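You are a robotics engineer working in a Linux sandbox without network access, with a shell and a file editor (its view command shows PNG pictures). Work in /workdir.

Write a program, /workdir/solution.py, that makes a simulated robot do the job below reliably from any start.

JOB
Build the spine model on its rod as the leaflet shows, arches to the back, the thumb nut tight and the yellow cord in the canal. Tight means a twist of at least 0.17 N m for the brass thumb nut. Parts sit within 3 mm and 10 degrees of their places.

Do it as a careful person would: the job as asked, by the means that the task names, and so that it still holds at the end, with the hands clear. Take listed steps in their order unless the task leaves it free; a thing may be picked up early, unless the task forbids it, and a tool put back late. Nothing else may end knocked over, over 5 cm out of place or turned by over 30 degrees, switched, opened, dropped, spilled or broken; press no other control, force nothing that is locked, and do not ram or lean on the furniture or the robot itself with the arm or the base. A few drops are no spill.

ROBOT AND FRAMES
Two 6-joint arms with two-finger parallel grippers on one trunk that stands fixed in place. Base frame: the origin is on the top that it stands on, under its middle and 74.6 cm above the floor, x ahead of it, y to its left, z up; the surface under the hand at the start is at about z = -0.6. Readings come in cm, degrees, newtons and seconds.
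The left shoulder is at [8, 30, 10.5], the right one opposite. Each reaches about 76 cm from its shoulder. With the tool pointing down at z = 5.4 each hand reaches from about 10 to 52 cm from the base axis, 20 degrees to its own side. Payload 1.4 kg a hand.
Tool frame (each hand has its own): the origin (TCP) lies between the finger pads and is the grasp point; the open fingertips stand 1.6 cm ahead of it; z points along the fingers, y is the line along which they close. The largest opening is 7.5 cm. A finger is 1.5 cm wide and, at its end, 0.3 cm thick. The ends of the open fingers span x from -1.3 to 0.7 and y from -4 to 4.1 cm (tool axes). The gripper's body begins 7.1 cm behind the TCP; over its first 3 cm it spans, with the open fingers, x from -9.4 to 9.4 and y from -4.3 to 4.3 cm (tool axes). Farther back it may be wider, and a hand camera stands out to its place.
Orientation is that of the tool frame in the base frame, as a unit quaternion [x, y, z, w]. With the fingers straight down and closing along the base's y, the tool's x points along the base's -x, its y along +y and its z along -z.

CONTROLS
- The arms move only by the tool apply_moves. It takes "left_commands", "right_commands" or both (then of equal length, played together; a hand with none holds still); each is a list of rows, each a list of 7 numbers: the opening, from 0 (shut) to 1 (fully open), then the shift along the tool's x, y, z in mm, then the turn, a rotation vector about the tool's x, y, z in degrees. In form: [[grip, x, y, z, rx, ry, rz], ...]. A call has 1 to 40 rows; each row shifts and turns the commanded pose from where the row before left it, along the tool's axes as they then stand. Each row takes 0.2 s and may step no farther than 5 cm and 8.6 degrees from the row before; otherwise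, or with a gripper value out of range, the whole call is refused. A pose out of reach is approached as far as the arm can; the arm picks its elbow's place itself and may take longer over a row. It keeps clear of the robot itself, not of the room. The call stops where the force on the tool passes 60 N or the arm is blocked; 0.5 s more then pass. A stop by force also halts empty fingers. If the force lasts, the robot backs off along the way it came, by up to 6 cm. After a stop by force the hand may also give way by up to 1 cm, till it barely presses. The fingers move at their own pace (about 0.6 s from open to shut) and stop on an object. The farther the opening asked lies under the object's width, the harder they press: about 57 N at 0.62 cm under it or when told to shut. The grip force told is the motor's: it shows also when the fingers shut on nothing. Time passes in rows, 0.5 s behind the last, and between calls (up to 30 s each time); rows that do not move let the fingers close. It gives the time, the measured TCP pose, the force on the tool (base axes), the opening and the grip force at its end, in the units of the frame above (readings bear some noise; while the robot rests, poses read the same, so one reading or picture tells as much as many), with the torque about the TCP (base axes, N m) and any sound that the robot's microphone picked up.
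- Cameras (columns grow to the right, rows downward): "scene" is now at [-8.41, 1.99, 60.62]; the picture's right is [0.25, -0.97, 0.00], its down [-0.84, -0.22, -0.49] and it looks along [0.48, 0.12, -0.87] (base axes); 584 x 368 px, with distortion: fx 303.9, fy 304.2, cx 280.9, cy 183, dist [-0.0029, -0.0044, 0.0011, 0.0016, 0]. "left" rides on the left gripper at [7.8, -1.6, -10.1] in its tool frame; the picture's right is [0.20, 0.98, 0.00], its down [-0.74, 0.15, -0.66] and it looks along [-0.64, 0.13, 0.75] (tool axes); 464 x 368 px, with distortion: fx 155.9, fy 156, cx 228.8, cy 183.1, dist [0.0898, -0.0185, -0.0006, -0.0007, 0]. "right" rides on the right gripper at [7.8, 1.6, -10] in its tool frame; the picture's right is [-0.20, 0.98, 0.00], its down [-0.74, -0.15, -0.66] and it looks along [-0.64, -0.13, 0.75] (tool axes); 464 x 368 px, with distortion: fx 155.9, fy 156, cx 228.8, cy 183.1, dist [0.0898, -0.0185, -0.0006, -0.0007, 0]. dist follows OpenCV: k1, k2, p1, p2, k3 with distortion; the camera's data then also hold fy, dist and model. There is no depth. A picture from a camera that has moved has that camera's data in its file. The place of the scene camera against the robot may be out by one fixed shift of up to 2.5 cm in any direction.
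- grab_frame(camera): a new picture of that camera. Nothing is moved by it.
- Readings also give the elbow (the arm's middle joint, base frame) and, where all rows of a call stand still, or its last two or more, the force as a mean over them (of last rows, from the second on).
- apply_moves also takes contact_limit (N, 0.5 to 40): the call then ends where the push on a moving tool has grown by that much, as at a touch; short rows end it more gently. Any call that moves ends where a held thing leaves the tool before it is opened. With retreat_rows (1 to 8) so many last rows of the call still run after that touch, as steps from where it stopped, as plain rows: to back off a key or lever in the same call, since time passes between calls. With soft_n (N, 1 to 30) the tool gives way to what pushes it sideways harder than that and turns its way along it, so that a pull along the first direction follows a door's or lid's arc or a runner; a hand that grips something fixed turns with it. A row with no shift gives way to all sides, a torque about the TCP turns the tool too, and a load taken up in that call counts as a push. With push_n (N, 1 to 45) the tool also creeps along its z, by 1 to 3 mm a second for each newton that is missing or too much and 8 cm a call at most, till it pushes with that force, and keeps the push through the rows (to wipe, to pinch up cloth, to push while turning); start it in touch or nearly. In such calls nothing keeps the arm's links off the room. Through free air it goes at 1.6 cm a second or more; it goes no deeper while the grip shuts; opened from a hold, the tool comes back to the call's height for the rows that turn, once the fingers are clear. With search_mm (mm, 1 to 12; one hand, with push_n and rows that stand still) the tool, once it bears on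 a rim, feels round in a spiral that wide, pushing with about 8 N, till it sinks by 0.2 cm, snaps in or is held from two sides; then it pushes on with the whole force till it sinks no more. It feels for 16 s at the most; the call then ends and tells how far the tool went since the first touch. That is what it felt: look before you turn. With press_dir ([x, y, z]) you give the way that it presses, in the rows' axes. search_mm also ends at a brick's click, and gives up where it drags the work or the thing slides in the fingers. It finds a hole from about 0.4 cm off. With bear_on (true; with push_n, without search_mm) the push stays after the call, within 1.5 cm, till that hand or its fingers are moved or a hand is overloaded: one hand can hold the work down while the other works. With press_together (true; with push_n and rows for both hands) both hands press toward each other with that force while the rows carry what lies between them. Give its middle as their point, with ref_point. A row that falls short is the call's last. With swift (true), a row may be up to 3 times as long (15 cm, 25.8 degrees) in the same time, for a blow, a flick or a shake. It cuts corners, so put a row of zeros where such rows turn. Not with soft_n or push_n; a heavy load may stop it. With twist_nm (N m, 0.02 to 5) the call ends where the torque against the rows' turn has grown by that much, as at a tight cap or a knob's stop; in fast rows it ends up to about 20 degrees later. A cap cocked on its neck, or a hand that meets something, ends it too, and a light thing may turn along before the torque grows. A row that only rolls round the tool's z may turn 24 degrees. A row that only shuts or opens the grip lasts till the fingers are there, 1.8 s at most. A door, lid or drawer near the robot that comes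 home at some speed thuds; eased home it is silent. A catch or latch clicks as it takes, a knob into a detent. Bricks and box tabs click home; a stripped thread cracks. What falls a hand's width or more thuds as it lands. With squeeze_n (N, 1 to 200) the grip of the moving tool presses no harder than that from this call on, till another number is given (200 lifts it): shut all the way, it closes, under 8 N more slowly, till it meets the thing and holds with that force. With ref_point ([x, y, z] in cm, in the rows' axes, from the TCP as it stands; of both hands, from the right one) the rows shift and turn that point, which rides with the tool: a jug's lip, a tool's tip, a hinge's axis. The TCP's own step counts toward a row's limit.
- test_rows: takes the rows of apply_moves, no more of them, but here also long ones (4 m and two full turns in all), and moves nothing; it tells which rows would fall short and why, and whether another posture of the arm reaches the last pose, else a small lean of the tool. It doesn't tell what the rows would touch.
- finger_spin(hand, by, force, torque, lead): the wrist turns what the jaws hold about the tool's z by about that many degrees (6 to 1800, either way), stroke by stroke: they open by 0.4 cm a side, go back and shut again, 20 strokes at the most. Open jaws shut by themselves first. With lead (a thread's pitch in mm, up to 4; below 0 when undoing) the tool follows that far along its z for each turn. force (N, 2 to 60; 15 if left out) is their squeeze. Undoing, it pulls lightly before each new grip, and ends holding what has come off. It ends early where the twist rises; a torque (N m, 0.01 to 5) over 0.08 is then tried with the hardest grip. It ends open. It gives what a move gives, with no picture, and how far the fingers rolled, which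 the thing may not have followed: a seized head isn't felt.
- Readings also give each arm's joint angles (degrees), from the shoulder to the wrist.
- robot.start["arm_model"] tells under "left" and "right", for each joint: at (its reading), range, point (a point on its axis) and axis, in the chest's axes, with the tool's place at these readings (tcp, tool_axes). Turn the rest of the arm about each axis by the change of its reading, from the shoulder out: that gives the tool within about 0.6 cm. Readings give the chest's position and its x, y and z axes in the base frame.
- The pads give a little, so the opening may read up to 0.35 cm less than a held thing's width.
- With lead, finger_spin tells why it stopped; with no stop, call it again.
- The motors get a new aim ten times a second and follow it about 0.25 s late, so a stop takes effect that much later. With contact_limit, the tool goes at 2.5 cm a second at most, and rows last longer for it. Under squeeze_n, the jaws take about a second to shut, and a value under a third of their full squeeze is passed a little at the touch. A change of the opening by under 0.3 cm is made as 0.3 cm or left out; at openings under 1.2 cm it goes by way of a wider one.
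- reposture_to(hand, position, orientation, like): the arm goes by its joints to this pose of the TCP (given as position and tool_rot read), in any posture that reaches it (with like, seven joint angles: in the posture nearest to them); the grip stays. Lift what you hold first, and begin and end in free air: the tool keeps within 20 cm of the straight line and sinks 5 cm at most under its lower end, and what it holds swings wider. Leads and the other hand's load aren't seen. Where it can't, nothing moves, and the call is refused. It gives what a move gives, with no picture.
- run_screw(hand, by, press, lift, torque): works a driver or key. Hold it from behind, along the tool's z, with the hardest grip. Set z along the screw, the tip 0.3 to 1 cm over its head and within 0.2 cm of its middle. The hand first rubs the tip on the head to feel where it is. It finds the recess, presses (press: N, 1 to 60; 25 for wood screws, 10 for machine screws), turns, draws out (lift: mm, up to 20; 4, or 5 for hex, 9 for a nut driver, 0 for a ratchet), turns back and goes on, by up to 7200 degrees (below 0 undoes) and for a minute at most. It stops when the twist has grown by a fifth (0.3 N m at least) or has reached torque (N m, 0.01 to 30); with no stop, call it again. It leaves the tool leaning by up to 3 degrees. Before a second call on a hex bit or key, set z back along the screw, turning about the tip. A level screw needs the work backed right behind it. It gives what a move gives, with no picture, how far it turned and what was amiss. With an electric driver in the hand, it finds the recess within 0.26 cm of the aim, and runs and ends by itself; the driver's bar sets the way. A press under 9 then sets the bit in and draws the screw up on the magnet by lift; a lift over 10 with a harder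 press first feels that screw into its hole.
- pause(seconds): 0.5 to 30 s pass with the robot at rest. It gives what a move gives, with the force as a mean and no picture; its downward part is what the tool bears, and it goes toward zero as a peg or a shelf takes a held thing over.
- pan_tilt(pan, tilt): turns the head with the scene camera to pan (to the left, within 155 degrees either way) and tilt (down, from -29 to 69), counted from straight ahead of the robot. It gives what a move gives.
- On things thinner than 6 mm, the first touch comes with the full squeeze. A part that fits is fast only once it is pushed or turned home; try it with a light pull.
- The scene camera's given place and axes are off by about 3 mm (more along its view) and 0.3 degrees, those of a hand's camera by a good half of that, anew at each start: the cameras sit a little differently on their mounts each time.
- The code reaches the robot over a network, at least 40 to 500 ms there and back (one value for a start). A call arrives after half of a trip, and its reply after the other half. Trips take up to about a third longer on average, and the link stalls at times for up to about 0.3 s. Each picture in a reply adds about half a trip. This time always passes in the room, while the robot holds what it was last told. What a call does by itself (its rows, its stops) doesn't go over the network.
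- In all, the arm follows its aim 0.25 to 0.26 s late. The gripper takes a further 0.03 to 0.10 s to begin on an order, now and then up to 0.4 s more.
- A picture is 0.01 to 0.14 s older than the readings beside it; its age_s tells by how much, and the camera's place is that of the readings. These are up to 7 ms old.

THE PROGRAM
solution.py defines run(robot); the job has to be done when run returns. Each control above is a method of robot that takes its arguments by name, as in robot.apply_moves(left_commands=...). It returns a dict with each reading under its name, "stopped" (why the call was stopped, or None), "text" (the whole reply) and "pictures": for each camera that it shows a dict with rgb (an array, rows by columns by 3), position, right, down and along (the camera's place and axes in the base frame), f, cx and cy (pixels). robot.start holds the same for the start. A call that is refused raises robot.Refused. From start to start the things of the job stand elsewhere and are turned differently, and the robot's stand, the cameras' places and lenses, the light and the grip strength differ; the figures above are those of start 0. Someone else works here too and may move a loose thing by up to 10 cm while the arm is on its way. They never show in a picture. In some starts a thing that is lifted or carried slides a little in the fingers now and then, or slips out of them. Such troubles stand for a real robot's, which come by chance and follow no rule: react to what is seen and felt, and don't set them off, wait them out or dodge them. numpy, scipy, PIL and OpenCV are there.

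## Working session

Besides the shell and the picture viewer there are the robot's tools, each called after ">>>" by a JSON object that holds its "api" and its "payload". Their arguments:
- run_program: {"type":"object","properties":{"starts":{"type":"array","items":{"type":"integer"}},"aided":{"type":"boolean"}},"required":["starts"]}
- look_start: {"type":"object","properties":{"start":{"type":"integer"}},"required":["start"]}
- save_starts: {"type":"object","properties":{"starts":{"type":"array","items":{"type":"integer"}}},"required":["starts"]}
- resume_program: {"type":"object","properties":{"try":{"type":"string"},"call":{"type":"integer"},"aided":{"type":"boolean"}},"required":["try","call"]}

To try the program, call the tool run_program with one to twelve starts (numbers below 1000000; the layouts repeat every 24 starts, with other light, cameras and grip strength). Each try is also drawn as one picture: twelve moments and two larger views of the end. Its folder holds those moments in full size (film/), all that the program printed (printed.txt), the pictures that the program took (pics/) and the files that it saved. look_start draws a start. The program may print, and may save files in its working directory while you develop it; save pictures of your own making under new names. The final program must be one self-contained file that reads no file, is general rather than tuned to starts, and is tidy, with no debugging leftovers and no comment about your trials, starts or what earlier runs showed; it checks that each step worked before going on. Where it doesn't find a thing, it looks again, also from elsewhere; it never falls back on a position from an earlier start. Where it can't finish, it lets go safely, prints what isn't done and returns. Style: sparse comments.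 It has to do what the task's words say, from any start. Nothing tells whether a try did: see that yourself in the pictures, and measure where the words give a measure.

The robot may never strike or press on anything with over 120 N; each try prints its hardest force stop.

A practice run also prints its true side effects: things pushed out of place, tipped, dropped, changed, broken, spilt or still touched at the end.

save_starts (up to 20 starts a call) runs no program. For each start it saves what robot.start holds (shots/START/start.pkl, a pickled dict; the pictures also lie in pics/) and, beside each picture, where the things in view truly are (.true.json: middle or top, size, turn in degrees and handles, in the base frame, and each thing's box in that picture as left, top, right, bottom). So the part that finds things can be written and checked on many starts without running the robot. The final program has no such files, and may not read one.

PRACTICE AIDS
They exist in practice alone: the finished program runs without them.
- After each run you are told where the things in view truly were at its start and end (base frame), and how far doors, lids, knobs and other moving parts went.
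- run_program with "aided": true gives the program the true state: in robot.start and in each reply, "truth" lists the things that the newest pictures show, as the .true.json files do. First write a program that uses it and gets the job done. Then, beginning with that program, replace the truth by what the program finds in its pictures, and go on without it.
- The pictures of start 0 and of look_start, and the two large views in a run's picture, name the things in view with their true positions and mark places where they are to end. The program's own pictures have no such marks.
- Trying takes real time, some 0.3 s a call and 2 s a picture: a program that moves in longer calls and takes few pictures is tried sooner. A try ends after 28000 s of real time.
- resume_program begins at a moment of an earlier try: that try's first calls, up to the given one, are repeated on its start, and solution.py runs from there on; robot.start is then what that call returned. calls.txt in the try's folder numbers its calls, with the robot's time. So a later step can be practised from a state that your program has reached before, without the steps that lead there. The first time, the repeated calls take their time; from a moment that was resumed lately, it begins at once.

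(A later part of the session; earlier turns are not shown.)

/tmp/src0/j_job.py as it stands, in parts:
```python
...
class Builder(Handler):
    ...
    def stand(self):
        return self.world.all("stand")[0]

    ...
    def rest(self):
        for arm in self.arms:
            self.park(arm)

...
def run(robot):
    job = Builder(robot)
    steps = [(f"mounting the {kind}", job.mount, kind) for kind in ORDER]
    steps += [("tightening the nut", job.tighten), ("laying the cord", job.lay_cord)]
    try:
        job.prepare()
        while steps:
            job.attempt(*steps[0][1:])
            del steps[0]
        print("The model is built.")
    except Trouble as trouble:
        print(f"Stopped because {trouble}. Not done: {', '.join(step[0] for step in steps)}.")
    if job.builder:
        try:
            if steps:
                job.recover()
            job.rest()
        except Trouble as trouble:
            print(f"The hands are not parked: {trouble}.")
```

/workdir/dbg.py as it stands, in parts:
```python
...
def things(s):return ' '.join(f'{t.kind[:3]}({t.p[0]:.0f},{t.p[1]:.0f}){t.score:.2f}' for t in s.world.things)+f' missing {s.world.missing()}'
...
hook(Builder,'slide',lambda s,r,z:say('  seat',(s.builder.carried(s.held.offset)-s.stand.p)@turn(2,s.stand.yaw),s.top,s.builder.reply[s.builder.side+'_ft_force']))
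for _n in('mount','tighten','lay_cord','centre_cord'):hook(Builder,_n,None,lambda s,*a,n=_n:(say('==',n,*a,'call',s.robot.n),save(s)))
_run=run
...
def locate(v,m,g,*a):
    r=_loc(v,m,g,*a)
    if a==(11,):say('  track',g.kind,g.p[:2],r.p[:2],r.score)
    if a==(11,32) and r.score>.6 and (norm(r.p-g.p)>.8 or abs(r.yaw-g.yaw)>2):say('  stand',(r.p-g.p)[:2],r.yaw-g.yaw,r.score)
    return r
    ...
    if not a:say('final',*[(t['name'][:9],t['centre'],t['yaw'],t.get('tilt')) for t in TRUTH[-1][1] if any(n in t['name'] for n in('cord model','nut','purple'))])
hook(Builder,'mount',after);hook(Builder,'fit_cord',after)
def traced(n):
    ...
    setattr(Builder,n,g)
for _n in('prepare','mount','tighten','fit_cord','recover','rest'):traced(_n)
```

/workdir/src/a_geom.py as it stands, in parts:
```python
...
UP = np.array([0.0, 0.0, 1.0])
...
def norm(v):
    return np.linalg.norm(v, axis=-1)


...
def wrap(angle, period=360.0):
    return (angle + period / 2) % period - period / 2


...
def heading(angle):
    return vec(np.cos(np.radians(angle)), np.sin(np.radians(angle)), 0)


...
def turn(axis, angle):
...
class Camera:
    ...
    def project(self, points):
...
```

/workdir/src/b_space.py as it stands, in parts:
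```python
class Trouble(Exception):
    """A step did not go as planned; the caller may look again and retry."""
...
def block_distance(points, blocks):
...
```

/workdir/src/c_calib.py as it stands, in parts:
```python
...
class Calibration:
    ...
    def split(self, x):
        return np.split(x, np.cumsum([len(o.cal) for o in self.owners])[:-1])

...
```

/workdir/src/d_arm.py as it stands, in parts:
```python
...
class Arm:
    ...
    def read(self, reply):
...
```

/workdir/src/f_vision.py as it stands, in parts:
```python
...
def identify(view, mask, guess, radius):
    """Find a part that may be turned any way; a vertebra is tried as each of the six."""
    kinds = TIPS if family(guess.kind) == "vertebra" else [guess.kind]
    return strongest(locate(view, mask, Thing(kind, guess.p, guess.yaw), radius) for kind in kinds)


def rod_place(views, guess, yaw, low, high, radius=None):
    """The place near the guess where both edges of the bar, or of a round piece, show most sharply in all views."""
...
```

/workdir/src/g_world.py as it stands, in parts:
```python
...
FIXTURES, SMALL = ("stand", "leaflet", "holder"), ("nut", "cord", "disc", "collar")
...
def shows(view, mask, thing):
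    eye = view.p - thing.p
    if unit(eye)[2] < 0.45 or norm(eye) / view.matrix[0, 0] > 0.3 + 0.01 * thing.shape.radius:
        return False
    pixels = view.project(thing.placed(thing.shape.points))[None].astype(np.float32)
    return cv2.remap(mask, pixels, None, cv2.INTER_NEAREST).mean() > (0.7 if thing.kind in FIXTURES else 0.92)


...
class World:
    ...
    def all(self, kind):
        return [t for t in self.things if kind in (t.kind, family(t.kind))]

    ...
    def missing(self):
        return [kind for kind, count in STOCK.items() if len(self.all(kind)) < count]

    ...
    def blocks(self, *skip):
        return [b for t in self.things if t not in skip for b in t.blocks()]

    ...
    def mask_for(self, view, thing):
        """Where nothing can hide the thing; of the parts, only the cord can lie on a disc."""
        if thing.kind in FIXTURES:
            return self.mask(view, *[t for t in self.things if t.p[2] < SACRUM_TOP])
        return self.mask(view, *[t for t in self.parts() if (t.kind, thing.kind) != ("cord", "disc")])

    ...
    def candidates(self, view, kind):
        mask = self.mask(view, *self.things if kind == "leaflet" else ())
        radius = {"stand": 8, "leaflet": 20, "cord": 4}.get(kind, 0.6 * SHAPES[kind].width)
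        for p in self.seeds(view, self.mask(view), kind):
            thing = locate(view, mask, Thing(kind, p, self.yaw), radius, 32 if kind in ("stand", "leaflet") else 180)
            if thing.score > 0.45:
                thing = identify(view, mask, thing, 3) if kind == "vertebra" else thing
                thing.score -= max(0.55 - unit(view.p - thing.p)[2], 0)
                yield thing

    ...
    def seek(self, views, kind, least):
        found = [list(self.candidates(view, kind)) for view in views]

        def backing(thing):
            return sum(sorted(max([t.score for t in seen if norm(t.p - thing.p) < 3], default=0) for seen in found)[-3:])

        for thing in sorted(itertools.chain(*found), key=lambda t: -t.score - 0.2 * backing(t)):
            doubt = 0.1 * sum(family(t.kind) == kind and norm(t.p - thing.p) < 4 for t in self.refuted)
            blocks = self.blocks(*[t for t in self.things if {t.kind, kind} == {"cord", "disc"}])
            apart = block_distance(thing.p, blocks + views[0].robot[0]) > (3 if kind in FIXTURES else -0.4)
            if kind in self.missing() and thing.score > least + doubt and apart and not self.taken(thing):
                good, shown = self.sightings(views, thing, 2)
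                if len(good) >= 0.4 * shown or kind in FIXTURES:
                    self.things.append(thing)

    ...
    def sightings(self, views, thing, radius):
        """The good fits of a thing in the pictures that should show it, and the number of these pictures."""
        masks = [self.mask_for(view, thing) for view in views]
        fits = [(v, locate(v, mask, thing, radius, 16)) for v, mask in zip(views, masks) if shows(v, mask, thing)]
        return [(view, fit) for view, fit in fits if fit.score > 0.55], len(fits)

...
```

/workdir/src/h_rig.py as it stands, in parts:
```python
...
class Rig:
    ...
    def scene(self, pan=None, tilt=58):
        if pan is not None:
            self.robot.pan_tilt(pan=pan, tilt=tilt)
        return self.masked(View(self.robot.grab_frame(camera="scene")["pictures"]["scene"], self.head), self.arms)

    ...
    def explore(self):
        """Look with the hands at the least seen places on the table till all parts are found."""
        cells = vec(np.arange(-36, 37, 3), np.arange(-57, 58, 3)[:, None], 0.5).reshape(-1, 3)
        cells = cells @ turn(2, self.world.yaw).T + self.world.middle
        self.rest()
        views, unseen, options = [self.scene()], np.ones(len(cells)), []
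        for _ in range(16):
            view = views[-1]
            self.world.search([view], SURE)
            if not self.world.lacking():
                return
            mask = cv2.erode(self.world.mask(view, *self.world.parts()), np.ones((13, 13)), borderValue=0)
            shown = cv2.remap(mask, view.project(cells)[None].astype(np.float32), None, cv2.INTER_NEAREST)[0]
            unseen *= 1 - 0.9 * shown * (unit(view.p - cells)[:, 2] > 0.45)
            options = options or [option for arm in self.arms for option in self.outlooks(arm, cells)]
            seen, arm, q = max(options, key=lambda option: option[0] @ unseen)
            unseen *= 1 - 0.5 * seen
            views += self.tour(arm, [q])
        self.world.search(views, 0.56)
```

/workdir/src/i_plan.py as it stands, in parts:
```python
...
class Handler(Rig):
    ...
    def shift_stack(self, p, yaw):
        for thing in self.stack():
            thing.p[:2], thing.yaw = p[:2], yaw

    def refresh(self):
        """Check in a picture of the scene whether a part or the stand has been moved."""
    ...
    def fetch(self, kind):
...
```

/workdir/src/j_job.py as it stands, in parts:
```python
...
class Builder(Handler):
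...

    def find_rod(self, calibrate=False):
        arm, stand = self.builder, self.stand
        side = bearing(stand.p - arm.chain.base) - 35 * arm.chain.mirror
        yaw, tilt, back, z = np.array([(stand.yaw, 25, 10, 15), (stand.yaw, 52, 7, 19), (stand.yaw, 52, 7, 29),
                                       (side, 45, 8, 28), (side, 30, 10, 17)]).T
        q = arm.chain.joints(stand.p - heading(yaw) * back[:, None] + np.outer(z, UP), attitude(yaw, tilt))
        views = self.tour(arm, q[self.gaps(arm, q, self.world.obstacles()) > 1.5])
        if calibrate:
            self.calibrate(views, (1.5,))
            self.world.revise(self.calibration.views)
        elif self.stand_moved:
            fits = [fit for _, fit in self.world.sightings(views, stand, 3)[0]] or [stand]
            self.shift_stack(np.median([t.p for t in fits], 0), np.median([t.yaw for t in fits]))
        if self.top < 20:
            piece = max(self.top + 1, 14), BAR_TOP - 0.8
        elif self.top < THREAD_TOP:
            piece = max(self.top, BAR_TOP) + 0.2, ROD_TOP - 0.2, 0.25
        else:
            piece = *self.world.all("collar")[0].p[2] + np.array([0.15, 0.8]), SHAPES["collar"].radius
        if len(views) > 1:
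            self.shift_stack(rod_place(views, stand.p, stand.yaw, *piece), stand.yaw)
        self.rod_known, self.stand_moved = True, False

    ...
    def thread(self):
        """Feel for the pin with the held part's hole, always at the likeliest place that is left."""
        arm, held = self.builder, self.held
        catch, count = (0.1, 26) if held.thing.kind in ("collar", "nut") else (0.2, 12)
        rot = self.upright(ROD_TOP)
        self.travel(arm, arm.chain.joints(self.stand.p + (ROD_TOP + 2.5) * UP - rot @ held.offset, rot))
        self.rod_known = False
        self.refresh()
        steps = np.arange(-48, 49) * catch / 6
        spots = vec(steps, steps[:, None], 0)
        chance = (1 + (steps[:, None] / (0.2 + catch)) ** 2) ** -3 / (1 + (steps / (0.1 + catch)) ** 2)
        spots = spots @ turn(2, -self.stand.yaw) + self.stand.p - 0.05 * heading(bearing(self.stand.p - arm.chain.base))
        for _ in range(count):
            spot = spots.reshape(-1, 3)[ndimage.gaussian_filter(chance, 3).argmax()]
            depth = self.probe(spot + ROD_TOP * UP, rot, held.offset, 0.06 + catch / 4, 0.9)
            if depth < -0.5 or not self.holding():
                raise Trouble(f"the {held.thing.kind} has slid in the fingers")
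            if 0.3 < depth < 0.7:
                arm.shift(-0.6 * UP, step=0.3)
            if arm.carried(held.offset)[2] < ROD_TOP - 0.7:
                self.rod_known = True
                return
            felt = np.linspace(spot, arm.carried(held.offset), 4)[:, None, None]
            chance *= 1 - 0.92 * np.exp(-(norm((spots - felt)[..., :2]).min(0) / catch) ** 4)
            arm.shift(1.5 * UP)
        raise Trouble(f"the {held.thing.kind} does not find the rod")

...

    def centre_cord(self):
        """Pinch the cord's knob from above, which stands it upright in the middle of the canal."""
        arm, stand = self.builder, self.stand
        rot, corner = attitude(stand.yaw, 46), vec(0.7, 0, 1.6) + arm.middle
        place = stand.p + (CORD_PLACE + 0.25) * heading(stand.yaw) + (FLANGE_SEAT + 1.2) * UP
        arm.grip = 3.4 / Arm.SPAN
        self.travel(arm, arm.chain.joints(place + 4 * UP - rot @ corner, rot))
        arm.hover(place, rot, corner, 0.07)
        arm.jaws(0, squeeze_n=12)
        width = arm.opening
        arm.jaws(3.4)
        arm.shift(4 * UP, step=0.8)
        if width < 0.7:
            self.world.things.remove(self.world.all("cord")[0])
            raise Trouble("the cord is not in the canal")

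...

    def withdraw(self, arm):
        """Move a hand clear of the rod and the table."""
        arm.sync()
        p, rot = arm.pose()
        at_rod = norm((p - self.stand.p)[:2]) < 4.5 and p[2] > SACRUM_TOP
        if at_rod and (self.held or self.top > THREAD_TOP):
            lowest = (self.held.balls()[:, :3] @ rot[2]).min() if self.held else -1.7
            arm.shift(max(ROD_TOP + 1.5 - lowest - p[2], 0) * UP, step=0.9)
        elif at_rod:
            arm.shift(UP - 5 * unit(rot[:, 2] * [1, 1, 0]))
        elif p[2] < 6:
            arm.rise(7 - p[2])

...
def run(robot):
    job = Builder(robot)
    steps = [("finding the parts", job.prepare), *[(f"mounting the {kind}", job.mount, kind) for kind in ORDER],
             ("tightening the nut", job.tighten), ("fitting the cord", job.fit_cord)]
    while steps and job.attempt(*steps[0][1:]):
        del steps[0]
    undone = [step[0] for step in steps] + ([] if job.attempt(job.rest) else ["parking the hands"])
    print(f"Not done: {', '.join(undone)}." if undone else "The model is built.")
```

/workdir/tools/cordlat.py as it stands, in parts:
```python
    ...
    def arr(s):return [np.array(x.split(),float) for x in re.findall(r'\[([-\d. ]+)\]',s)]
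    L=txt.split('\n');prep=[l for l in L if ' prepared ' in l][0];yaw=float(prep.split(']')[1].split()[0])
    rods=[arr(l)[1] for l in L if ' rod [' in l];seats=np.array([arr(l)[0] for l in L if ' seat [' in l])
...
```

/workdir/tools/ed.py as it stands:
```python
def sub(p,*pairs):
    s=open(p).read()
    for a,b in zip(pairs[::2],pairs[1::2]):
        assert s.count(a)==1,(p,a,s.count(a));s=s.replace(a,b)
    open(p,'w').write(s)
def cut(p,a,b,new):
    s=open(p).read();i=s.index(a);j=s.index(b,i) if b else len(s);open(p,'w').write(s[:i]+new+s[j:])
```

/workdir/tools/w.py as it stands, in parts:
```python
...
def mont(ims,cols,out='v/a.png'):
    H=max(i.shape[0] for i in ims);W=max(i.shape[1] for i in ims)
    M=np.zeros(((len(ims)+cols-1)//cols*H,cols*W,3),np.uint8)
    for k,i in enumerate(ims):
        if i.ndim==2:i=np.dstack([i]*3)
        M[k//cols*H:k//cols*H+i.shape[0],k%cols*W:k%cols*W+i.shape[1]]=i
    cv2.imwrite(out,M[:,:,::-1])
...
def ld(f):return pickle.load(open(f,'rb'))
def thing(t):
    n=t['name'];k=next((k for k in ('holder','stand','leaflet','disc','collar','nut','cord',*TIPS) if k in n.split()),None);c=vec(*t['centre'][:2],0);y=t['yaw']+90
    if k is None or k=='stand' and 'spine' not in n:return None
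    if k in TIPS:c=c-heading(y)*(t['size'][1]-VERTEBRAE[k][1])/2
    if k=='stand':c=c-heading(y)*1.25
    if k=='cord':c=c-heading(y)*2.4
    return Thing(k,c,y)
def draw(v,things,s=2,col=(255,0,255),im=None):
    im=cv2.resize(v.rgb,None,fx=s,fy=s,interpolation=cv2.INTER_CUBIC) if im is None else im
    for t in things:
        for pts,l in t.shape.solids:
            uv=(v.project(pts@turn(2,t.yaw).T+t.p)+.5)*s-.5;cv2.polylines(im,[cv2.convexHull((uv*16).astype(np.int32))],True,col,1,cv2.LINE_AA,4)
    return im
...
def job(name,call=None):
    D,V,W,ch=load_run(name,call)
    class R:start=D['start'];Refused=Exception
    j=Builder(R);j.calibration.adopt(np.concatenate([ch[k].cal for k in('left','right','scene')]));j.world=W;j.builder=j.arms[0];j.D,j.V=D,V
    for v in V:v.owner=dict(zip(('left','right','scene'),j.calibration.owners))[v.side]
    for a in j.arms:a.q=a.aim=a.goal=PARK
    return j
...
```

View /workdir/v/a.png

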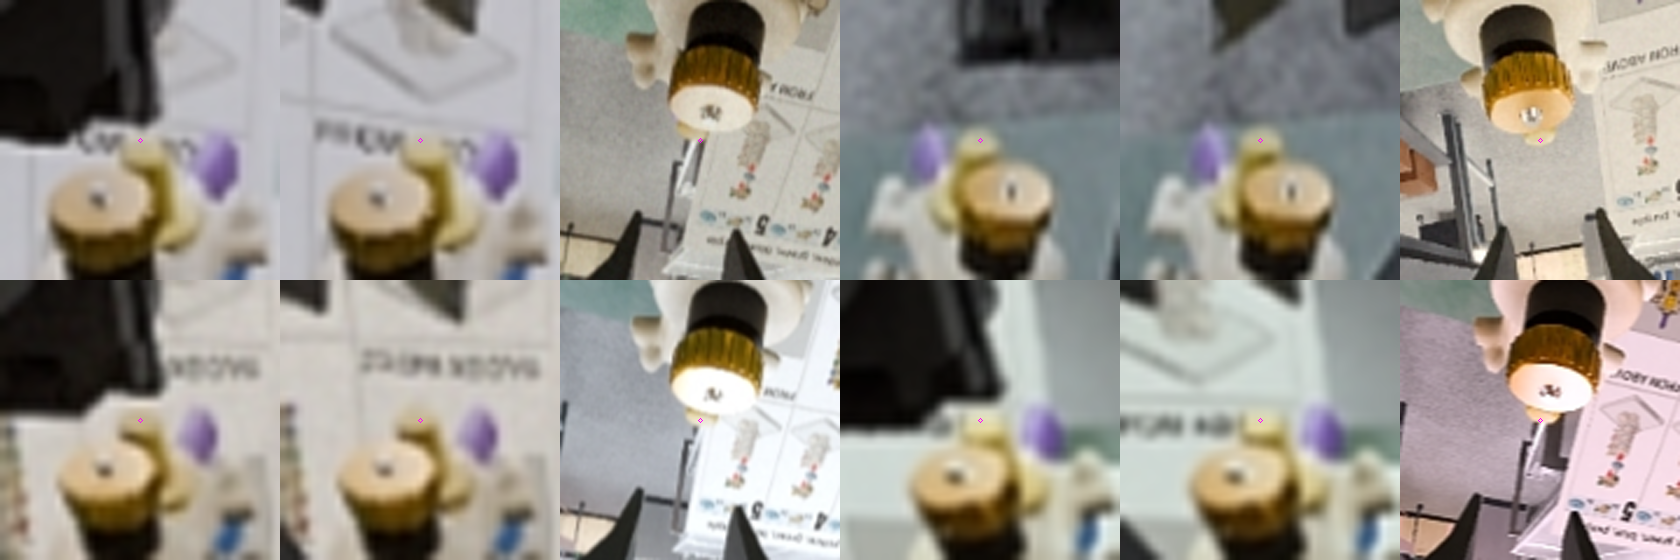

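```bash
cd /workdir && python3 - <<'E'
exec(open('tools/ed.py').read())
J='src/j_job.py'
cut(J,'''
    def centre_cord(self):''','''
    def withdraw(''','''        self.rest()
        view = self.scene()
        _, green, blue = cv2.getRectSubPix(view.rgb, (3, 3), view.project(seat + 1.8 * UP).tolist()).mean((0, 1))
        if blue > 0.86 * green:
            self.world.things.remove(held.thing)
            raise Trouble("the cord's yellow knob does not show above the canal")
''')
sub(J,'("fitting the cord", job.fit_cord)','("laying the cord", job.lay_cord)')
sub(J,'''        self.refresh()
        self.find_rod()
        self.fetch("cord")''','''        self.refresh()
        self.find_rod(noise=0.1)
        self.fetch("cord")''','def find_rod(self, calibrate=False):','def find_rod(self, calibrate=False, noise=0.0):',
'''            self.shift_stack(rod_place(views, stand.p, stand.yaw, *piece), stand.yaw)
''','''            place = rod_place(views, stand.p, stand.yaw, *piece)
            self.shift_stack(place - np.clip(place - stand.p, -noise, noise), stand.yaw)
''')
E
sed -i "s/hook(Builder,'fit_cord',after)/hook(Builder,'lay_cord',after)/; s/'tighten','fit_cord','recover'/'tighten','lay_cord','recover'/; s/,'centre_cord'):hook/):hook/" dbg.py
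cat > /tmp/t.py <<'E'
exec(open('/workdir/tools/w.py').read())
for n in (105,111,113,115,117,119,96,98,104,138,127,108,109,110,76,82,68,70):
    d=sorted(glob.glob(f'runs/*_start{n}'))[-1];c=max(int(os.path.basename(f)[1:-4]) for f in glob.glob(d+'/S*.pkl'))
    j=job(f'_start{n}',c);k=j.stand.p+2.8*heading(j.stand.yaw)+26.25*UP
    S=[v for v in j.V if v.side=='scene'];o=[]
    for v in (S[2],S[-1]):
        _,g,b=cv2.getRectSubPix(v.rgb,(3,3),v.project(k).tolist()).mean((0,1));o.append(b/g)
    print(n,np.array(o),v.project(k).round(),end='; ')
E
python3 /tmp/t.py
```

```text
105 [1.02 0.8 ] [221.  56.]; 111 [1.02 0.64] [339.  77.]; 113 [1.02 0.72] [193.  53.]; 115 [0.97 0.59] [207.  68.]; 117 [0.97 0.69] [169.  71.]; 119 [1.03 0.81] [218.  95.]; 96 [0.87 0.83] [236.  82.]; 98 [1.01 1.11] [328. 100.]; 104 [1.03 1.02] [232.  84.]; 138 [0.95 0.92] [396.  58.]; 127 [0.94 0.92] [367.  75.]; 108 [0.95 0.95] [162.  81.]; 109 [0.92 0.92] [201.  75.]; 110 [0.96 0.94] [372.  60.]; 76 [0.95 0.94] [170.  69.]; 82 [1.02 1.02] [199.  69.]; 68 [1.   0.99] [344.  67.]; 70 [0.98 0.97] [235.  81.]; 
```

```bash
cd /workdir && sed -i 's/_,g,b=cv2.*/P=cv2.getRectSubPix(v.rgb,(7,3),v.project(k).tolist())+1.0;o.append(np.percentile(P[...,2]\/P[...,1],25))/' /tmp/t.py && python3 /tmp/t.py | sed 's/\] \[[^]]*\]/]/g'; cat src/f_vision.py | sed -n '1,/^def rod_place/p'
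```

```text
105 [1.02 0.77]; 111 [1.02 0.65]; 113 [1.02 0.7 ]; 115 [0.97 0.61]; 117 [0.96 0.66]; 119 [1.03 0.75]; 96 [0.86 0.84]; 98 [1.01 1.02]; 104 [1.02 1.02]; 138 [0.95 0.92]; 127 [0.94 0.91]; 108 [0.95 0.94]; 109 [0.92 0.92]; 110 [0.95 0.92]; 76 [0.95 0.94]; 82 [1.02 1.01]; 68 [1.   0.98]; 70 [0.98 0.96]; 

# brightness, red against green, yellow against blue
OPPONENT = np.array([[0.33, 0.34, 0.33], [1.0, -1.0, 0.0], [0.35, 0.35, -0.7]], np.float32).T


def fill(image, corners, value):
    hull = cv2.convexHull(np.rint(np.clip(corners, -3000, 3000) * 16).astype(np.int32))
    cv2.fillConvexPoly(image, hull, value, shift=4)


def block_solid(x, y, yaw, a, b, radius, top):
    rim = oval(2, 2, 0) * (radius + 0.2 + 0.06 * b) + np.clip(oval(3.2, 3.2, 0), -1, 1) * [a, b, 0]
    return np.vstack([rim @ turn(2, yaw).T + [x, y, z] for z in np.linspace(0, top, 6)])


def open_pixels(view, things):
    """Where the picture is hidden neither by the robot nor by these things."""
    mask = np.ones(view.rgb.shape[:2], np.uint8)
    solids = [block_solid(*b) for b in view.robot[0]] + [blob(ball[3], ball[:3]) for ball in view.robot[1]]
    for thing in things:
        if thing.kind == "cord":
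            solids += [thing.placed(blob(0.15, *points[::4])) for points, _ in thing.shape.solids]
        else:
            solids += [block_solid(*b) for b in thing.blocks()]
    for points in solids:
        ahead = unit(points - view.p) @ view.rot[:, 2] > 0.3
        if ahead.sum() > 2:
            fill(mask, view.project(points[ahead]), 0)
    return mask & gripper_free(view)


def overhead(view, mask, centre, half, cell):
    """The picture redrawn on the level plane through centre, with where it is valid."""
    steps = np.arange(-half, half + 1) * cell
    points = centre + vec(steps, steps[:, None], 0)
    pixels = view.project(points).astype(np.float32)
    blur = max(0.4 * cell * view.matrix[0, 0] / norm(centre - view.p), 0.3)
    image = cv2.remap(cv2.GaussianBlur(view.rgb, (0, 0), blur), pixels, None, cv2.INTER_LINEAR)
    valid = cv2.remap(mask, pixels, None, cv2.INTER_NEAREST) * ((points - view.p) @ view.rot[:, 2] > 1)
    return image.astype(np.float32), valid.astype(np.float32), points


def paint(shape, yaw, eye, half, cell, pixel):
    """How much of each cell of the plane of its top each paint of the shape covers, seen from eye."""
    size, count = 2 * half + 1, len(shape.colours)
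    labels = np.zeros((3 * size, 3 * size), np.uint8)
    for points, label in shape.solids:
        rays = points @ turn(2, yaw).T - eye
        flat = eye[:2] + rays[:, :2] * (shape.height - eye[2]) / np.minimum(rays[:, 2:], -1)
        fill(labels, 3 * (flat / cell + half) + 1, label)
    cover = np.array([cv2.resize((labels == k).astype(np.float32), (size, size), interpolation=cv2.INTER_AREA)
                      for k in range(count)])
    near = cv2.distanceTransform((cover[1:].sum(0) < 0.5).astype(np.uint8), cv2.DIST_L2, 3)
    cover = ndimage.gaussian_filter(cover, (0, *[max(0.6 * pixel / cell, 0.4)] * 2))
    return cover * (near <= rim_width(shape, cell) / cell)


def rim_width(shape, cell):
    return max(0.5 + 0.06 * shape.width, 3 * cell)


def summit(values):
    """Where a parabola through three values peaks, counted from the middle one."""
    if len(values) < 3:
        return 0.0
    return (values[2] - values[0]) / max(4 * values[1] - 2 * values[0] - 2 * values[2], 1e-9)


def match(view, mask, guess, radius, yaws, cell):
    """The best fit of a thing within radius of the guess, by correlation with its painted likeness."""
    shape, eye = guess.shape, view.p - guess.p
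    pixel = norm(eye) / view.matrix[0, 0]
    rise = shape.points[:, 2] - shape.height
    spread = norm(shape.points[:, :2]) * (eye[2] - shape.height) + abs(rise) * norm(eye[:2])
    half = int((min((spread / np.maximum(eye[2] - shape.points[:, 2], 1)).max(), 4 * shape.radius)
                + rim_width(shape, cell)) / cell) + 1
    reach = int(radius / cell) + 1
    image, valid, _ = overhead(view, mask, guess.p + shape.height * UP, half + reach, cell)
    if valid.sum() < 20:
        return Thing(guess.kind, guess.p, guess.yaw)
    colours = shape.colours if guess.colours is None else guess.colours
    covers = np.array([paint(shape, yaw, eye, half, cell, pixel) for yaw in yaws])
    support = covers.sum(1, keepdims=True)
    channels = OPPONENT * [0.4 if guess.kind == "cord" else 1, 1, 1]
    model = np.einsum("nkyx,kc->ncyx", covers, ((colours - colours[TABLE]) @ channels).astype(np.float32))
    seen = np.moveaxis((image - colours[TABLE]) @ channels, -1, 0)[None].astype(np.float32) * valid
    power = (model ** 2).sum(1, keepdims=True) / np.maximum(support, 1e-3)
    size = [fft.next_fast_len(len(valid), True)] * 2
    seen, seen2, there, model, model2, inside = (fft.rfft2(a, size) for a in (
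        seen, (seen ** 2).sum(1, keepdims=True), valid[None, None], model, power, support))

    def total(product):
        return fft.irfft2(product, size)[..., :2 * reach + 1, :2 * reach + 1]

    count = np.maximum(total(there * inside.conj())[:, 0], 1)
    seen_sum, model_sum = total(seen * inside.conj()), total(there * model.conj())
    shared = total((seen * model.conj()).sum(1)) - (seen_sum * model_sum).sum(1) / count
    seen_power = total(seen2 * inside.conj())[:, 0] - (seen_sum ** 2).sum(1) / count + 40 * count
    model_power = abs(total(there * model2.conj())[:, 0])
    shown = np.minimum(count / (support.sum((2, 3))[..., None] + 1), model_power / (power.sum((2, 3))[..., None] + 1))
    model_power += 20 * count - (model_sum ** 2).sum(1) / count
    score = shared / np.sqrt(abs(seen_power * model_power)) * np.clip(shown * 2.5 - 0.25, 0, shown ** 0.25)
    k, row, col = np.unravel_index(score.argmax(), score.shape)
    shift = vec(col + summit(score[k, row, col - 1:col + 2]) - reach, row + summit(score[k, row - 1:row + 2, col]) - reach, 0)
    yaw = np.interp(k + summit(score[k - 1:k + 2].max((1, 2), initial=-1)), range(len(yaws)), yaws)
    window = np.s_[row:row + 2 * half + 1, col:col + 2 * half + 1]
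    cover = (covers[k] * valid[window]).reshape(len(colours), -1)
    unseen = np.where(np.arange(len(colours))[:, None] == TIP, BONE, colours)
    colours = np.linalg.solve(cover @ cover.T + 0.1 * np.eye(len(colours)),
                              cover @ image[window].reshape(-1, 3) + 0.1 * unseen)
    return Thing(guess.kind, guess.p + shift * cell, yaw, score[k, row, col], colours)


def contrast(thing, palette):
    """1 where its upper faces stand out from the table as in the palette, less where they are faint."""
    seen, known = ((c[TOP:TIP:EXTRA - TOP] - c[TABLE]) @ OPPONENT for c in (thing.colours, palette))
    return np.clip(((seen * known).sum(1) + 100) / ((known * known).sum(1) + 200) * 2, 0, 1).min()


def tinted(thing):
    """1 where a disc is bluish, the collar plain and a vertebra's tip of one of the six colours; else less."""
    blue = np.log(np.maximum(thing.colours, 1) + 8) @ [-1, 0, 1]
    if thing.kind == "disc":
        return np.interp(blue[TOP], (-0.06, 0.02), (0.85, 1))
    if thing.kind == "collar":
        return np.interp(abs(blue[TOP] - blue[TABLE] + 0.04), (0.1, 0.25), (1, 0.8))
    if family(thing.kind) != "vertebra":
        return 1
    seen, known = ((c - thing.colours[TABLE]) @ OPPONENT[:, 1:] for c in (thing.colours[TIP], list(TIPS.values())))
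    along = unit(known) @ seen
    return np.interp((along * unit(known).dot(unit(seen + 1e-6)) ** 8 / norm(known)).max(), (0.2, 0.5), (0.82, 1))


def locate(view, mask, guess, radius, swing=180):
    """Find a thing near the guess and up to swing degrees from its yaw, first roughly, then finely."""
    shape = guess.shape
    pixel = norm(view.p - guess.p) / view.matrix[0, 0]
    swing, step = min(swing, shape.period / 2), 15 if guess.kind == "disc" else 8
    rough = max(0.2, shape.radius / 25)
    yaws = guess.yaw + step * np.arange(-(swing // step), swing // step + 1)
    palettes = [np.vstack([table, top, shape.colours[SIDE:]])
                for table in (shape.colours[TABLE], GLARE) for top in (shape.colours[TOP], *SHEENS.get(guess.kind, ()))]
    first = found = strongest(match(view, mask, Thing(guess.kind, guess.p, colours=c), radius, yaws, rough) for c in palettes)
    if first.score > 0.3:
        for cell, step in ((max(rough / 2, 0.7 * pixel), step / 2.5), (max(rough / 3, 0.6 * pixel), step / 4)):
            found = match(view, mask, found, 1.5 * rough, found.yaw + step * np.arange(-1, 2)[::1 if shape.period else 3], cell)
        found.score = (first.score + found.score) / 2 - HANDICAP.get(guess.kind, 0)
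        found.score *= max(contrast(found, c) for c in palettes) * tinted(found)
    return found


def identify(view, mask, guess, radius):
    """Find a part that may be turned any way; a vertebra is tried as each of the six."""
    kinds = TIPS if family(guess.kind) == "vertebra" else [guess.kind]
    return strongest(locate(view, mask, Thing(kind, guess.p, guess.yaw), radius) for kind in kinds)


def rod_place(views, guess, yaw, low, high, radius=None):
```

```bash
cd /workdir && python3 - <<'E'
exec(open('tools/ed.py').read())
J='src/j_job.py'
sub(J,'''        _, green, blue = cv2.getRectSubPix(view.rgb, (3, 3), view.project(seat + 1.8 * UP).tolist()).mean((0, 1))
        if blue > 0.86 * green:
''','''        knob = cv2.getRectSubPix(view.rgb, (7, 3), view.project(seat + 1.8 * UP).tolist()) + 1.0
        if np.percentile(knob[..., 2] / knob[..., 1], 25) > 0.86:
''')
E
cat > tools/fixerr.py <<'E'
exec(open('/workdir/tools/w.py').read())
for n in sys.argv[1:]:
    d=sorted(glob.glob(f'/workdir/runs/*_start{n}'))[-1];D=ld(d+'/D.pkl');S=ld(sorted(glob.glob(d+'/S*.pkl'),key=lambda f:int(os.path.basename(f)[1:-4]))[0])
    o=[]
    for k in('leaflet','holder'):
        T=[x for t,L in D['truth'] for x in L if k in x['name']];E=[t for t in S['things'] if t['kind']==k]
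        if T and E:t=thing(T[0]);o.append('%s %s %.0f s%.2f'%(k[0],((E[0]['p']-t.p)@turn(2,t.yaw))[:2].round(1),wrap(E[0]['yaw']-t.yaw,90),E[0]['score']))
        else:o.append('%s %d %d'%(k[0],len(T),len(E)))
    print(n,*o,end=' | ')
E
python3 tools/fixerr.py 96 98 104 112 138 127 108 109 110 105 111 113 115 117 119; sed -n '/^def stand/,$p' src/e_shapes.py
```

```text
96 l [1.7 0.6] 1 s0.82 h [1.1 0.4] 1 s0.81 | 98 l [1.3 0.1] -0 s0.93 h [0.4 0.4] -1 s0.69 | 104 l [0.7 0.1] 1 s0.88 h [-0.1  0. ] -0 s0.85 | def stand():
    wings = [(blob(1.7, (0.6, y * 2.2, 3.6), (0.8, y * 4.0, 3.7)), EXTRA) for y in (-1, 1)]
    solids = (prism(15, 17, 0, PLATE_TOP, 60, 1.25) + wings + [(blob(1.6, (3.0, 0, 3.6)), EXTRA)]
              + [(np.vstack([oval(3.1, 3.8, PLATE_TOP), oval(3.8, 5.2, SACRUM_TOP, 2.4)]), HOLE),
                 (oval(3.8, 5.2, SACRUM_TOP, 2.4), TIP)])
    blocks = [block((1.25, 0), PLATE_TOP, half=(7.5, 8.5)), block((1.5, 0), SACRUM_TOP, half=(1.5, 3.6), radius=2.1),
              block((0, 0), ROD_TOP, radius=0.5)]
    return Shape(solids, [(215, 215, 215), (120, 120, 120), BONE * 0.7, BONE * 0.85, BONE], blocks, 17, PLATE_TOP)


def holder():
    solids = prism(8, 8, 0, 0.5, 60) + prism(6, 6, 0.5, 7.8, 60) + [(oval(1.3, 1.3, 7.8), HOLE)]
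    blocks = [block((0, 0), 0.5, half=(4, 4)), block((0, 0), 7.8, half=(3, 3))]
    return Shape(solids, [(205, 175, 140), (130, 100, 60), (50, 35, 20)], blocks, 8, 4, 90)


def leaflet():
    def board(half, low, high):
        return np.array([(0.573 * z - 9.7, y, z) for z in (low, high) for y in (-half, half)])

    levels = (0, 2, 4, 6.5, 9.5, 13, 17, 21.5, 26.5)
    steps = [block((0.286 * low, 0), high, half=(9.7 - 0.286 * low, 21)) for low, high in zip(levels, levels[1:])]
    solids = [(board(21, 0, 8), TOP), (board(19.5, 1.5, 12), UNKNOWN), (board(26, 7, 12), UNKNOWN)]
    return Shape(solids, [(190, 188, 182)], steps, 42, 0)


SHAPES = {name: vertebra(*size, TIPS[name]) for name, size in VERTEBRAE.items()}
SHAPES.update(
    vertebra=vertebra(4.55, 3.3, 2.45, 8.0, (130, 110, 85)), cord=cord(), stand=stand(), holder=holder(),
    disc=ring(3.1, 4.35, 0.78, (0.75, 1.12), [(170, 195, 220), (85, 110, 135), (40, 55, 65)]),
    collar=ring(2.2, 2.2, 0.9, (0.65, 0.65), [(65, 65, 65), (15, 15, 15), (5, 5, 5)]),
    nut=ring(2.4, 2.4, 1.4, (0.6, 0.6), [(190, 150, 80), (55, 45, 15), (50, 30, 5)]), leaflet=leaflet())
# the colours that a top and the table take under a lamp's sheen
SHEENS, GLARE = {"collar": [(92, 92, 92)]}, (145, 150, 145)
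# how much more readily than a vertebra a shape fits a picture
HANDICAP = {"disc": 0.06, "nut": 0.09, "collar": 0.06, "cord": 0.05}


def family(kind):
    return "vertebra" if kind in TIPS else kind


def strongest(things):
    return max(things, key=lambda thing: thing.score)


class Thing:
    """A shape at a place on the table, with how well it matched the picture."""

    gauged = None

    def __init__(self, kind, p, yaw=0.0, score=0.0, colours=None):
        self.kind, self.p, self.yaw, self.score, self.colours = kind, np.array(p, float), yaw, score, colours

    @property
    def shape(self):
        return SHAPES[self.kind]

    def placed(self, points):
        return points @ turn(2, self.yaw).T + self.p

    def blocks(self):
        blocks = self.shape.blocks.copy()
        blocks[:, :2] = blocks[:, :2] @ turn(2, self.yaw)[:2, :2].T + self.p[:2]
        return list(blocks + [0, 0, self.yaw, 0, 0, 0, self.p[2]])Traceback (most recent call last):
  File "/workdir/tools/fixerr.py", line 3, in <module>
    d=sorted(glob.glob(f'/workdir/runs/*_start{n}'))[-1];D=ld(d+'/D.pkl');S=ld(sorted(glob.glob(d+'/S*.pkl'),key=lambda f:int(os.path.basename(f)[1:-4]))[0])
                                                                               ~~~~~~~~~~~~~~~~~~~~~~~~~~~~~~~~~~~~~~~~~~~~~~~~~~~~~~~~~~~~~~~~~~~~~~~~~~^^^
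IndexError: list index out of range
```

```bash
cd /workdir && sed -i "s/d=sorted(glob.glob(f'\/workdir\/runs\/\*_start{n}'))\[-1\];D/d=os.path.dirname(sorted(glob.glob(f'\/workdir\/runs\/*_start{n}\/S*.pkl'))[-1]);D/" tools/fixerr.py && python3 tools/fixerr.py 112 138 127 108 109 110 105 111 113 115 117 119
```

```text
112 l [0. 5.] -1 s0.71 h [-0.7 -0.1] -0 s0.77 | 138 l [ 0.2 -0.3] 0 s0.93 h [-0.7 -0.7] -0 s0.72 | 127 l [-0.4  0.2] 0 s0.94 h [-1.2  0.2] -0 s0.74 | 108 l [0.1 0.5] 1 s0.90 h [-0.3  0.5] -0 s0.80 | 109 l [1.  7.1] -0 s0.76 h [0.4 0.3] 0 s0.80 | 110 l [0.7 0. ] -0 s1.01 h [ 0.1 -0.3] -0 s0.74 | 105 l [0.8 4.7] -0 s0.64 h [0.2 0.1] 0 s0.76 | 111 l [0.  0.1] 0 s0.87 h [-0.7 -0.1] -1 s0.73 | 113 l [0.1 0.2] 1 s0.72 h [-0.6 -0.1] -0 s0.80 | 115 l [0.7 6.3] -1 s0.68 h [-0.1 -0.3] -0 s0.81 | 117 l [0.7 0.3] 1 s0.86 h [0.4 0. ] 0 s0.83 | 119 l [1.6 0.8] 0 s0.72 h [0.7 0.1] -0 s0.79 | 
```

```bash
cd /workdir && cat > /tmp/t.py <<'E'
exec(open('/workdir/tools/w.py').read())
ims=[]
for n in ('040_start109','041_start115','041_start105'):
    j=job(n);W=j.world;L=W.all('leaflet')[0];T=thing([x for t,X in j.D['truth'] for x in X if 'leaflet' in x['name']][0])
    for v in j.V[:3]:
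        m=W.mask_for(v,L);a=locate(v,m,L,8,16);b=locate(v,m,T,1,8)
        print(n,shows(v,m,L),((a.p-T.p)@turn(2,T.yaw))[:2],round(a.score,2),((b.p-T.p)@turn(2,T.yaw))[:2],round(b.score,2))
    for v in (j.V[0],j.V[2]):
        m=W.mask_for(v,L);im=(v.rgb*(0.5+0.5*m[...,None])).astype(np.uint8);draw(v,[L],1,im=im);draw(v,[T],1,(0,255,0),im);ims.append(im[:200])
mont(ims,2)
E
python3 /tmp/t.py
```

```text
040_start109 True [1.09 0.53] 0.76 [1.07 0.54] 0.77
040_start109 False [ 0.79 -1.91] 0.41 [ 0.51 -1.77] 0.39
040_start109 True [1.11 0.5 ] 0.75 [1.06 0.47] 0.76
041_start115 True [ 0.61 -0.04] 0.8 [ 0.6  -0.08] 0.82
041_start115 False [ 0.96 -2.5 ] 0.44 [-0.03 -1.92] 0.44
041_start115 True [0.62 0.01] 0.78 [ 0.66 -0.04] 0.8
041_start105 True [0.82 0.24] 0.72 [0.81 0.4 ] 0.72
041_start105 False [ 1.53 -1.89] 0.24 [ 1.29 -0.78] 0.24
041_start105 True [0.79 0.5 ] 0.7 [0.75 0.3 ] 0.71
```

View /workdir/v/a.png

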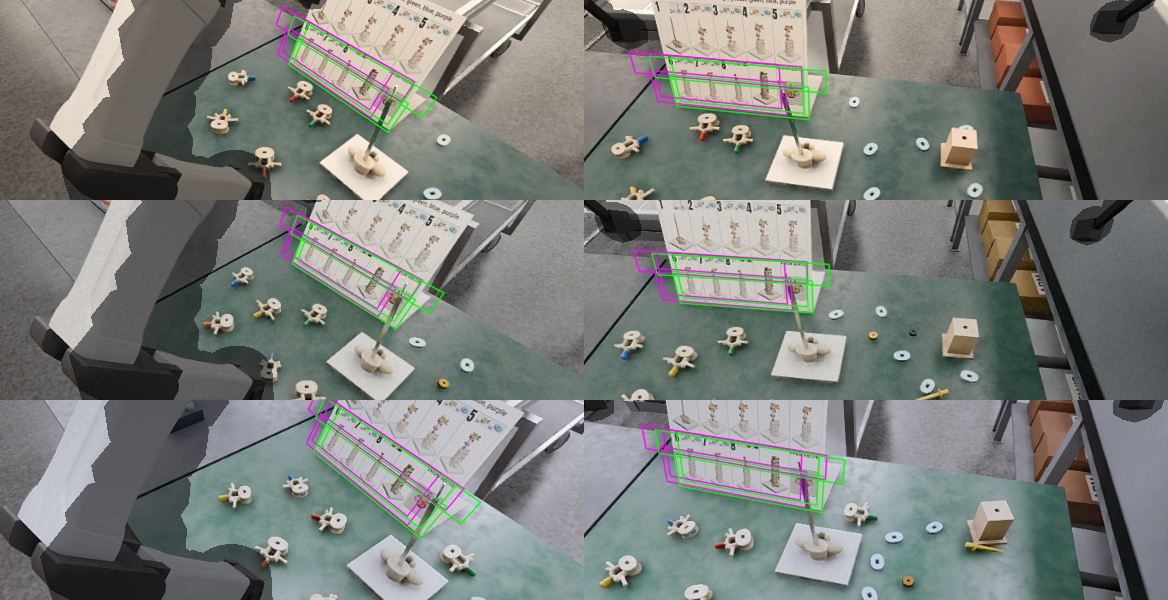

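```bash
cd /workdir && cat > /tmp/t.py <<'E'
exec(open('/workdir/tools/w.py').read())
ims=[]
for n in ('040_start109','041_start115','041_start105'):
    j=job(n);W=j.world;L=W.all('leaflet')[0];T=thing([x for t,X in j.D['truth'] for x in X if 'leaflet' in x['name']][0])
    t1=float([l for l in open(glob.glob(f'runs/{n}/printed.txt')[0]) if 'prepared' in l][0].split()[0])
    V=[v for v in j.V if v.t<=t1+1]
    good,sh=W.sightings(V,T,4.5)
    for v,f in good:
        print(n,V.index(v),v.side,((f.p-T.p)@turn(2,T.yaw))[:2],round(f.score,2),'w %.1f'%((f.score - 0.5) * (v.matrix[0, 0] * v.p[2] / norm(v.p - f.p) ** 2) ** 2))
        if v.side!='scene' and len(ims)<3:m=W.mask_for(v,L);im=(v.rgb*(0.5+0.5*m[...,None])).astype(np.uint8);draw(v,[f],1,im=im);ims.append(im)
    print([w for l in open(f'runs/{n}/printed.txt') if 'survey' in l for w in l.split() if 'lea' in w],T.p)
mont(ims,3)
E
python3 /tmp/t.py
```

```text
040_start109 0 scene [1.12 0.51] 0.78 w 0.7
040_start109 2 scene [1.07 0.45] 0.76 w 0.7
040_start109 15 left [1.28 0.91] 0.65 w 0.7
040_start109 20 left [1.27 0.22] 0.76 w 0.4
['lea(68,42)0.81'] [64.5 35.8  0. ]
041_start115 0 scene [ 0.63 -0.06] 0.82 w 0.8
041_start115 2 scene [ 0.65 -0.06] 0.8 w 0.8
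041_start115 15 left [0.82 0.46] 0.71 w 1.0
041_start115 20 left [ 0.79 -0.1 ] 0.86 w 0.5
['lea(70,44)0.71'] [65.3 34.9  0. ]
041_start105 0 scene [0.83 0.3 ] 0.72 w 0.8
041_start105 2 scene [0.77 0.49] 0.71 w 0.7
041_start105 20 left [ 1.1  -0.33] 0.69 w 0.3
['lea(69,32)0.70'] [65.5 29.1  0. ]
```

```bash
cd /workdir && python3 - <<'E'
exec(open('tools/ed.py').read())
sub('src/g_world.py','''            if thing.score > 0.45:
                thing = identify(view, mask, thing, 3) if kind == "vertebra" else thing
''','''            if kind == "leaflet":
                thing = locate(view, mask, thing, 12, 16)  # its outline changes with the place it is seen at
            if thing.score > 0.45:
                thing = identify(view, mask, thing, 3) if kind == "vertebra" else thing
''')
E
cat > /tmp/t.py <<'E'
exec(open('/workdir/tools/w.py').read())
for d in sorted(glob.glob('runs/0[34]*')):
    n=os.path.basename(d)
    if not glob.glob(d+'/S*.pkl') or not os.path.exists(d+'/D.pkl') or 'survey' not in open(d+'/printed.txt').read():continue
    j=job(n);T=[x for t,X in j.D['truth'] for x in X if 'leaflet' in x['name']]
    if not T:continue
    T=thing(T[0]);W=j.world;W.things=[]
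    for k in FIXTURES[:2]:W.seek(j.V[:3],k,.62)
    L=W.all('leaflet');print(n[9:],*([((L[0].p-T.p)@turn(2,T.yaw))[:2].round(1),round(L[0].score,2)] if L else ['NONE']),end='; ',flush=True)
E
OMP_NUM_THREADS=1 python3 /tmp/t.py
```

```text
52 [ 0.6 -0.2] 0.74; 53 [-0.1  0.3] 0.72; 54 [0.4 0.5] 0.88; 58 [ 0.7 -0.2] 0.83; 64 [-0.1  0.4] 0.74; 66 [0.1 0. ] 0.93; 68 [-0.2  0.6] 0.89; 70 [0.6 0.1] 0.75; 76 [ 0.4 -0.2] 0.71; 82 [0.7 0.3] 0.79; 103 [-0.4  0.1] 0.89; 104 [0.7 0.1] 0.81; 112 [-0. -0.] 0.71; 114 [ 0.2 -0.3] 0.9; 96 [1.6 1.3] 0.76; 98 [1.3 0.3] 0.93; 105 [1.1 0.3] 0.69; 108 [0.2 0.4] 0.79; 109 [1.  0.5] 0.76; 110 [0.7 0.1] 0.94; 127 [-0.5  0.2] 0.92; 138 [ 0.2 -0.3] 0.92; 105 [0.8 0.3] 0.71; 111 [0.  0.3] 0.93; 113 [-20.7 -13.7] 0.72; 115 [ 0.6 -0.1] 0.83; 117 [0.8 0.7] 0.87; 119 [1.6 1.1] 0.78; 
```

```bash
cd /workdir && python3 - <<'E'
exec(open('tools/ed.py').read())
sub('src/g_world.py','''            if kind in self.missing() and thing.score > least + doubt''','''            if kind == "leaflet":
                apart = apart and all(block_distance(t.p, thing.blocks()) > 6 for t in self.all("stand"))
            if kind in self.missing() and thing.score > least + doubt''')
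E
OMP_NUM_THREADS=1 python3 /tmp/t.py; echo; cat tools/prep.py | head -30
```

```text
52 [ 0.6 -0.2] 0.74; 53 [-0.1  0.3] 0.72; 54 [0.4 0.5] 0.88; 58 [ 0.7 -0.2] 0.83; 64 [-0.1  0.4] 0.74; 66 [0.1 0. ] 0.93; 68 [-0.2  0.6] 0.89; 70 [0.6 0.1] 0.75; 76 [ 0.4 -0.2] 0.71; 82 [0.7 0.3] 0.79; 103 [-0.4  0.1] 0.89; 104 [0.7 0.1] 0.81; 112 [-0. -0.] 0.71; 114 [ 0.2 -0.3] 0.9; 96 [1.6 1.3] 0.76; 98 [1.3 0.3] 0.93; 105 [1.1 0.3] 0.69; 108 [0.2 0.4] 0.79; 109 [1.  0.5] 0.76; 110 [0.7 0.1] 0.94; 127 [-0.5  0.2] 0.92; 138 [ 0.2 -0.3] 0.92; 105 [0.8 0.3] 0.71; 111 [0.  0.3] 0.93; 113 [0.  0.4] 0.78; 115 [ 0.6 -0.1] 0.83; 117 [0.8 0.7] 0.87; 119 [1.6 1.1] 0.78; 
# offline replay of survey + calibration + search on the pictures of runs
exec(open('tools/w.py').read())
from multiprocessing import Pool
cv2.setNumThreads(1)
def truths(D,t1):
    T=[]
    for tt,l in D['truth']:
        if tt<=t1:
            for x in filter(None,map(thing,l)):
                if not any(u.kind==x.kind and norm(u.p-x.p)<2 for u in T):T.append(x)
    return T
def report(W,T,tol):
    out=[];E=[];used=[]
    for t in T:
        c=[u for u in W.all(family(t.kind)) if norm(u.p-t.p)<5]
        if not c:out.append(f'MISS {t.kind}{t.p[:2].round()}');continue
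        u=min(c,key=lambda u:norm(u.p-t.p));dy=wrap(u.yaw-t.yaw,t.shape.period or 1);E.append(u.p-t.p);used.append(u)
        if u.kind!=t.kind:out.append(f'NAME {t.kind}->{u.kind}')
        if abs(dy)>(10 if t.kind not in FIXTURES else 3):out.append(f'yaw {t.kind} {dy:.0f}')
    E=norm(E-np.median(E,0));out+=[f'off {u.kind} {e:.1f}' for u,e in zip(used,E) if e>tol]
    return out+[f'FALSE {u.kind}{u.p[:2].round()}{u.score:.2f}' for u in W.things if u not in used and (u.kind not in FIXTURES or any(t.kind==u.kind for t in T))]
def go(name):
    j=job(name);V=j.V;C=j.calibration;C.adopt(C.mean)
    t1=float([l for l in open(sorted(glob.glob(f'runs/*{name}'))[-1]+'/printed.txt') if ' prepared ' in l][0].split()[0])+.6
    V=[v for v in V if v.t<t1];T=truths(j.D,t1)
    for v in V:v.update()
    t0=time.time();W=j.world=World(V[2]);W.search(V[:3]);a=report(W,T,2.0);t2=time.time()
    j.calibrate(V[:18],(4.5,3));[v.update() for v in V];e=j.calibrate([v for v in V[18:] if v.q is not None],(1.5,));m=W.missing();W.revise(C.views)
    print(name,round(t2-t0),a,'\n    ',round(time.time()-t2),round(e*156,2),m,report(W,T,.8),'low',[f'{t.kind[:3]}{t.score:.2f}' for t in W.things if t.score<.72],flush=True)
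if __name__=='__main__':Pool(2).map(go,sys.argv[1:],1)
```

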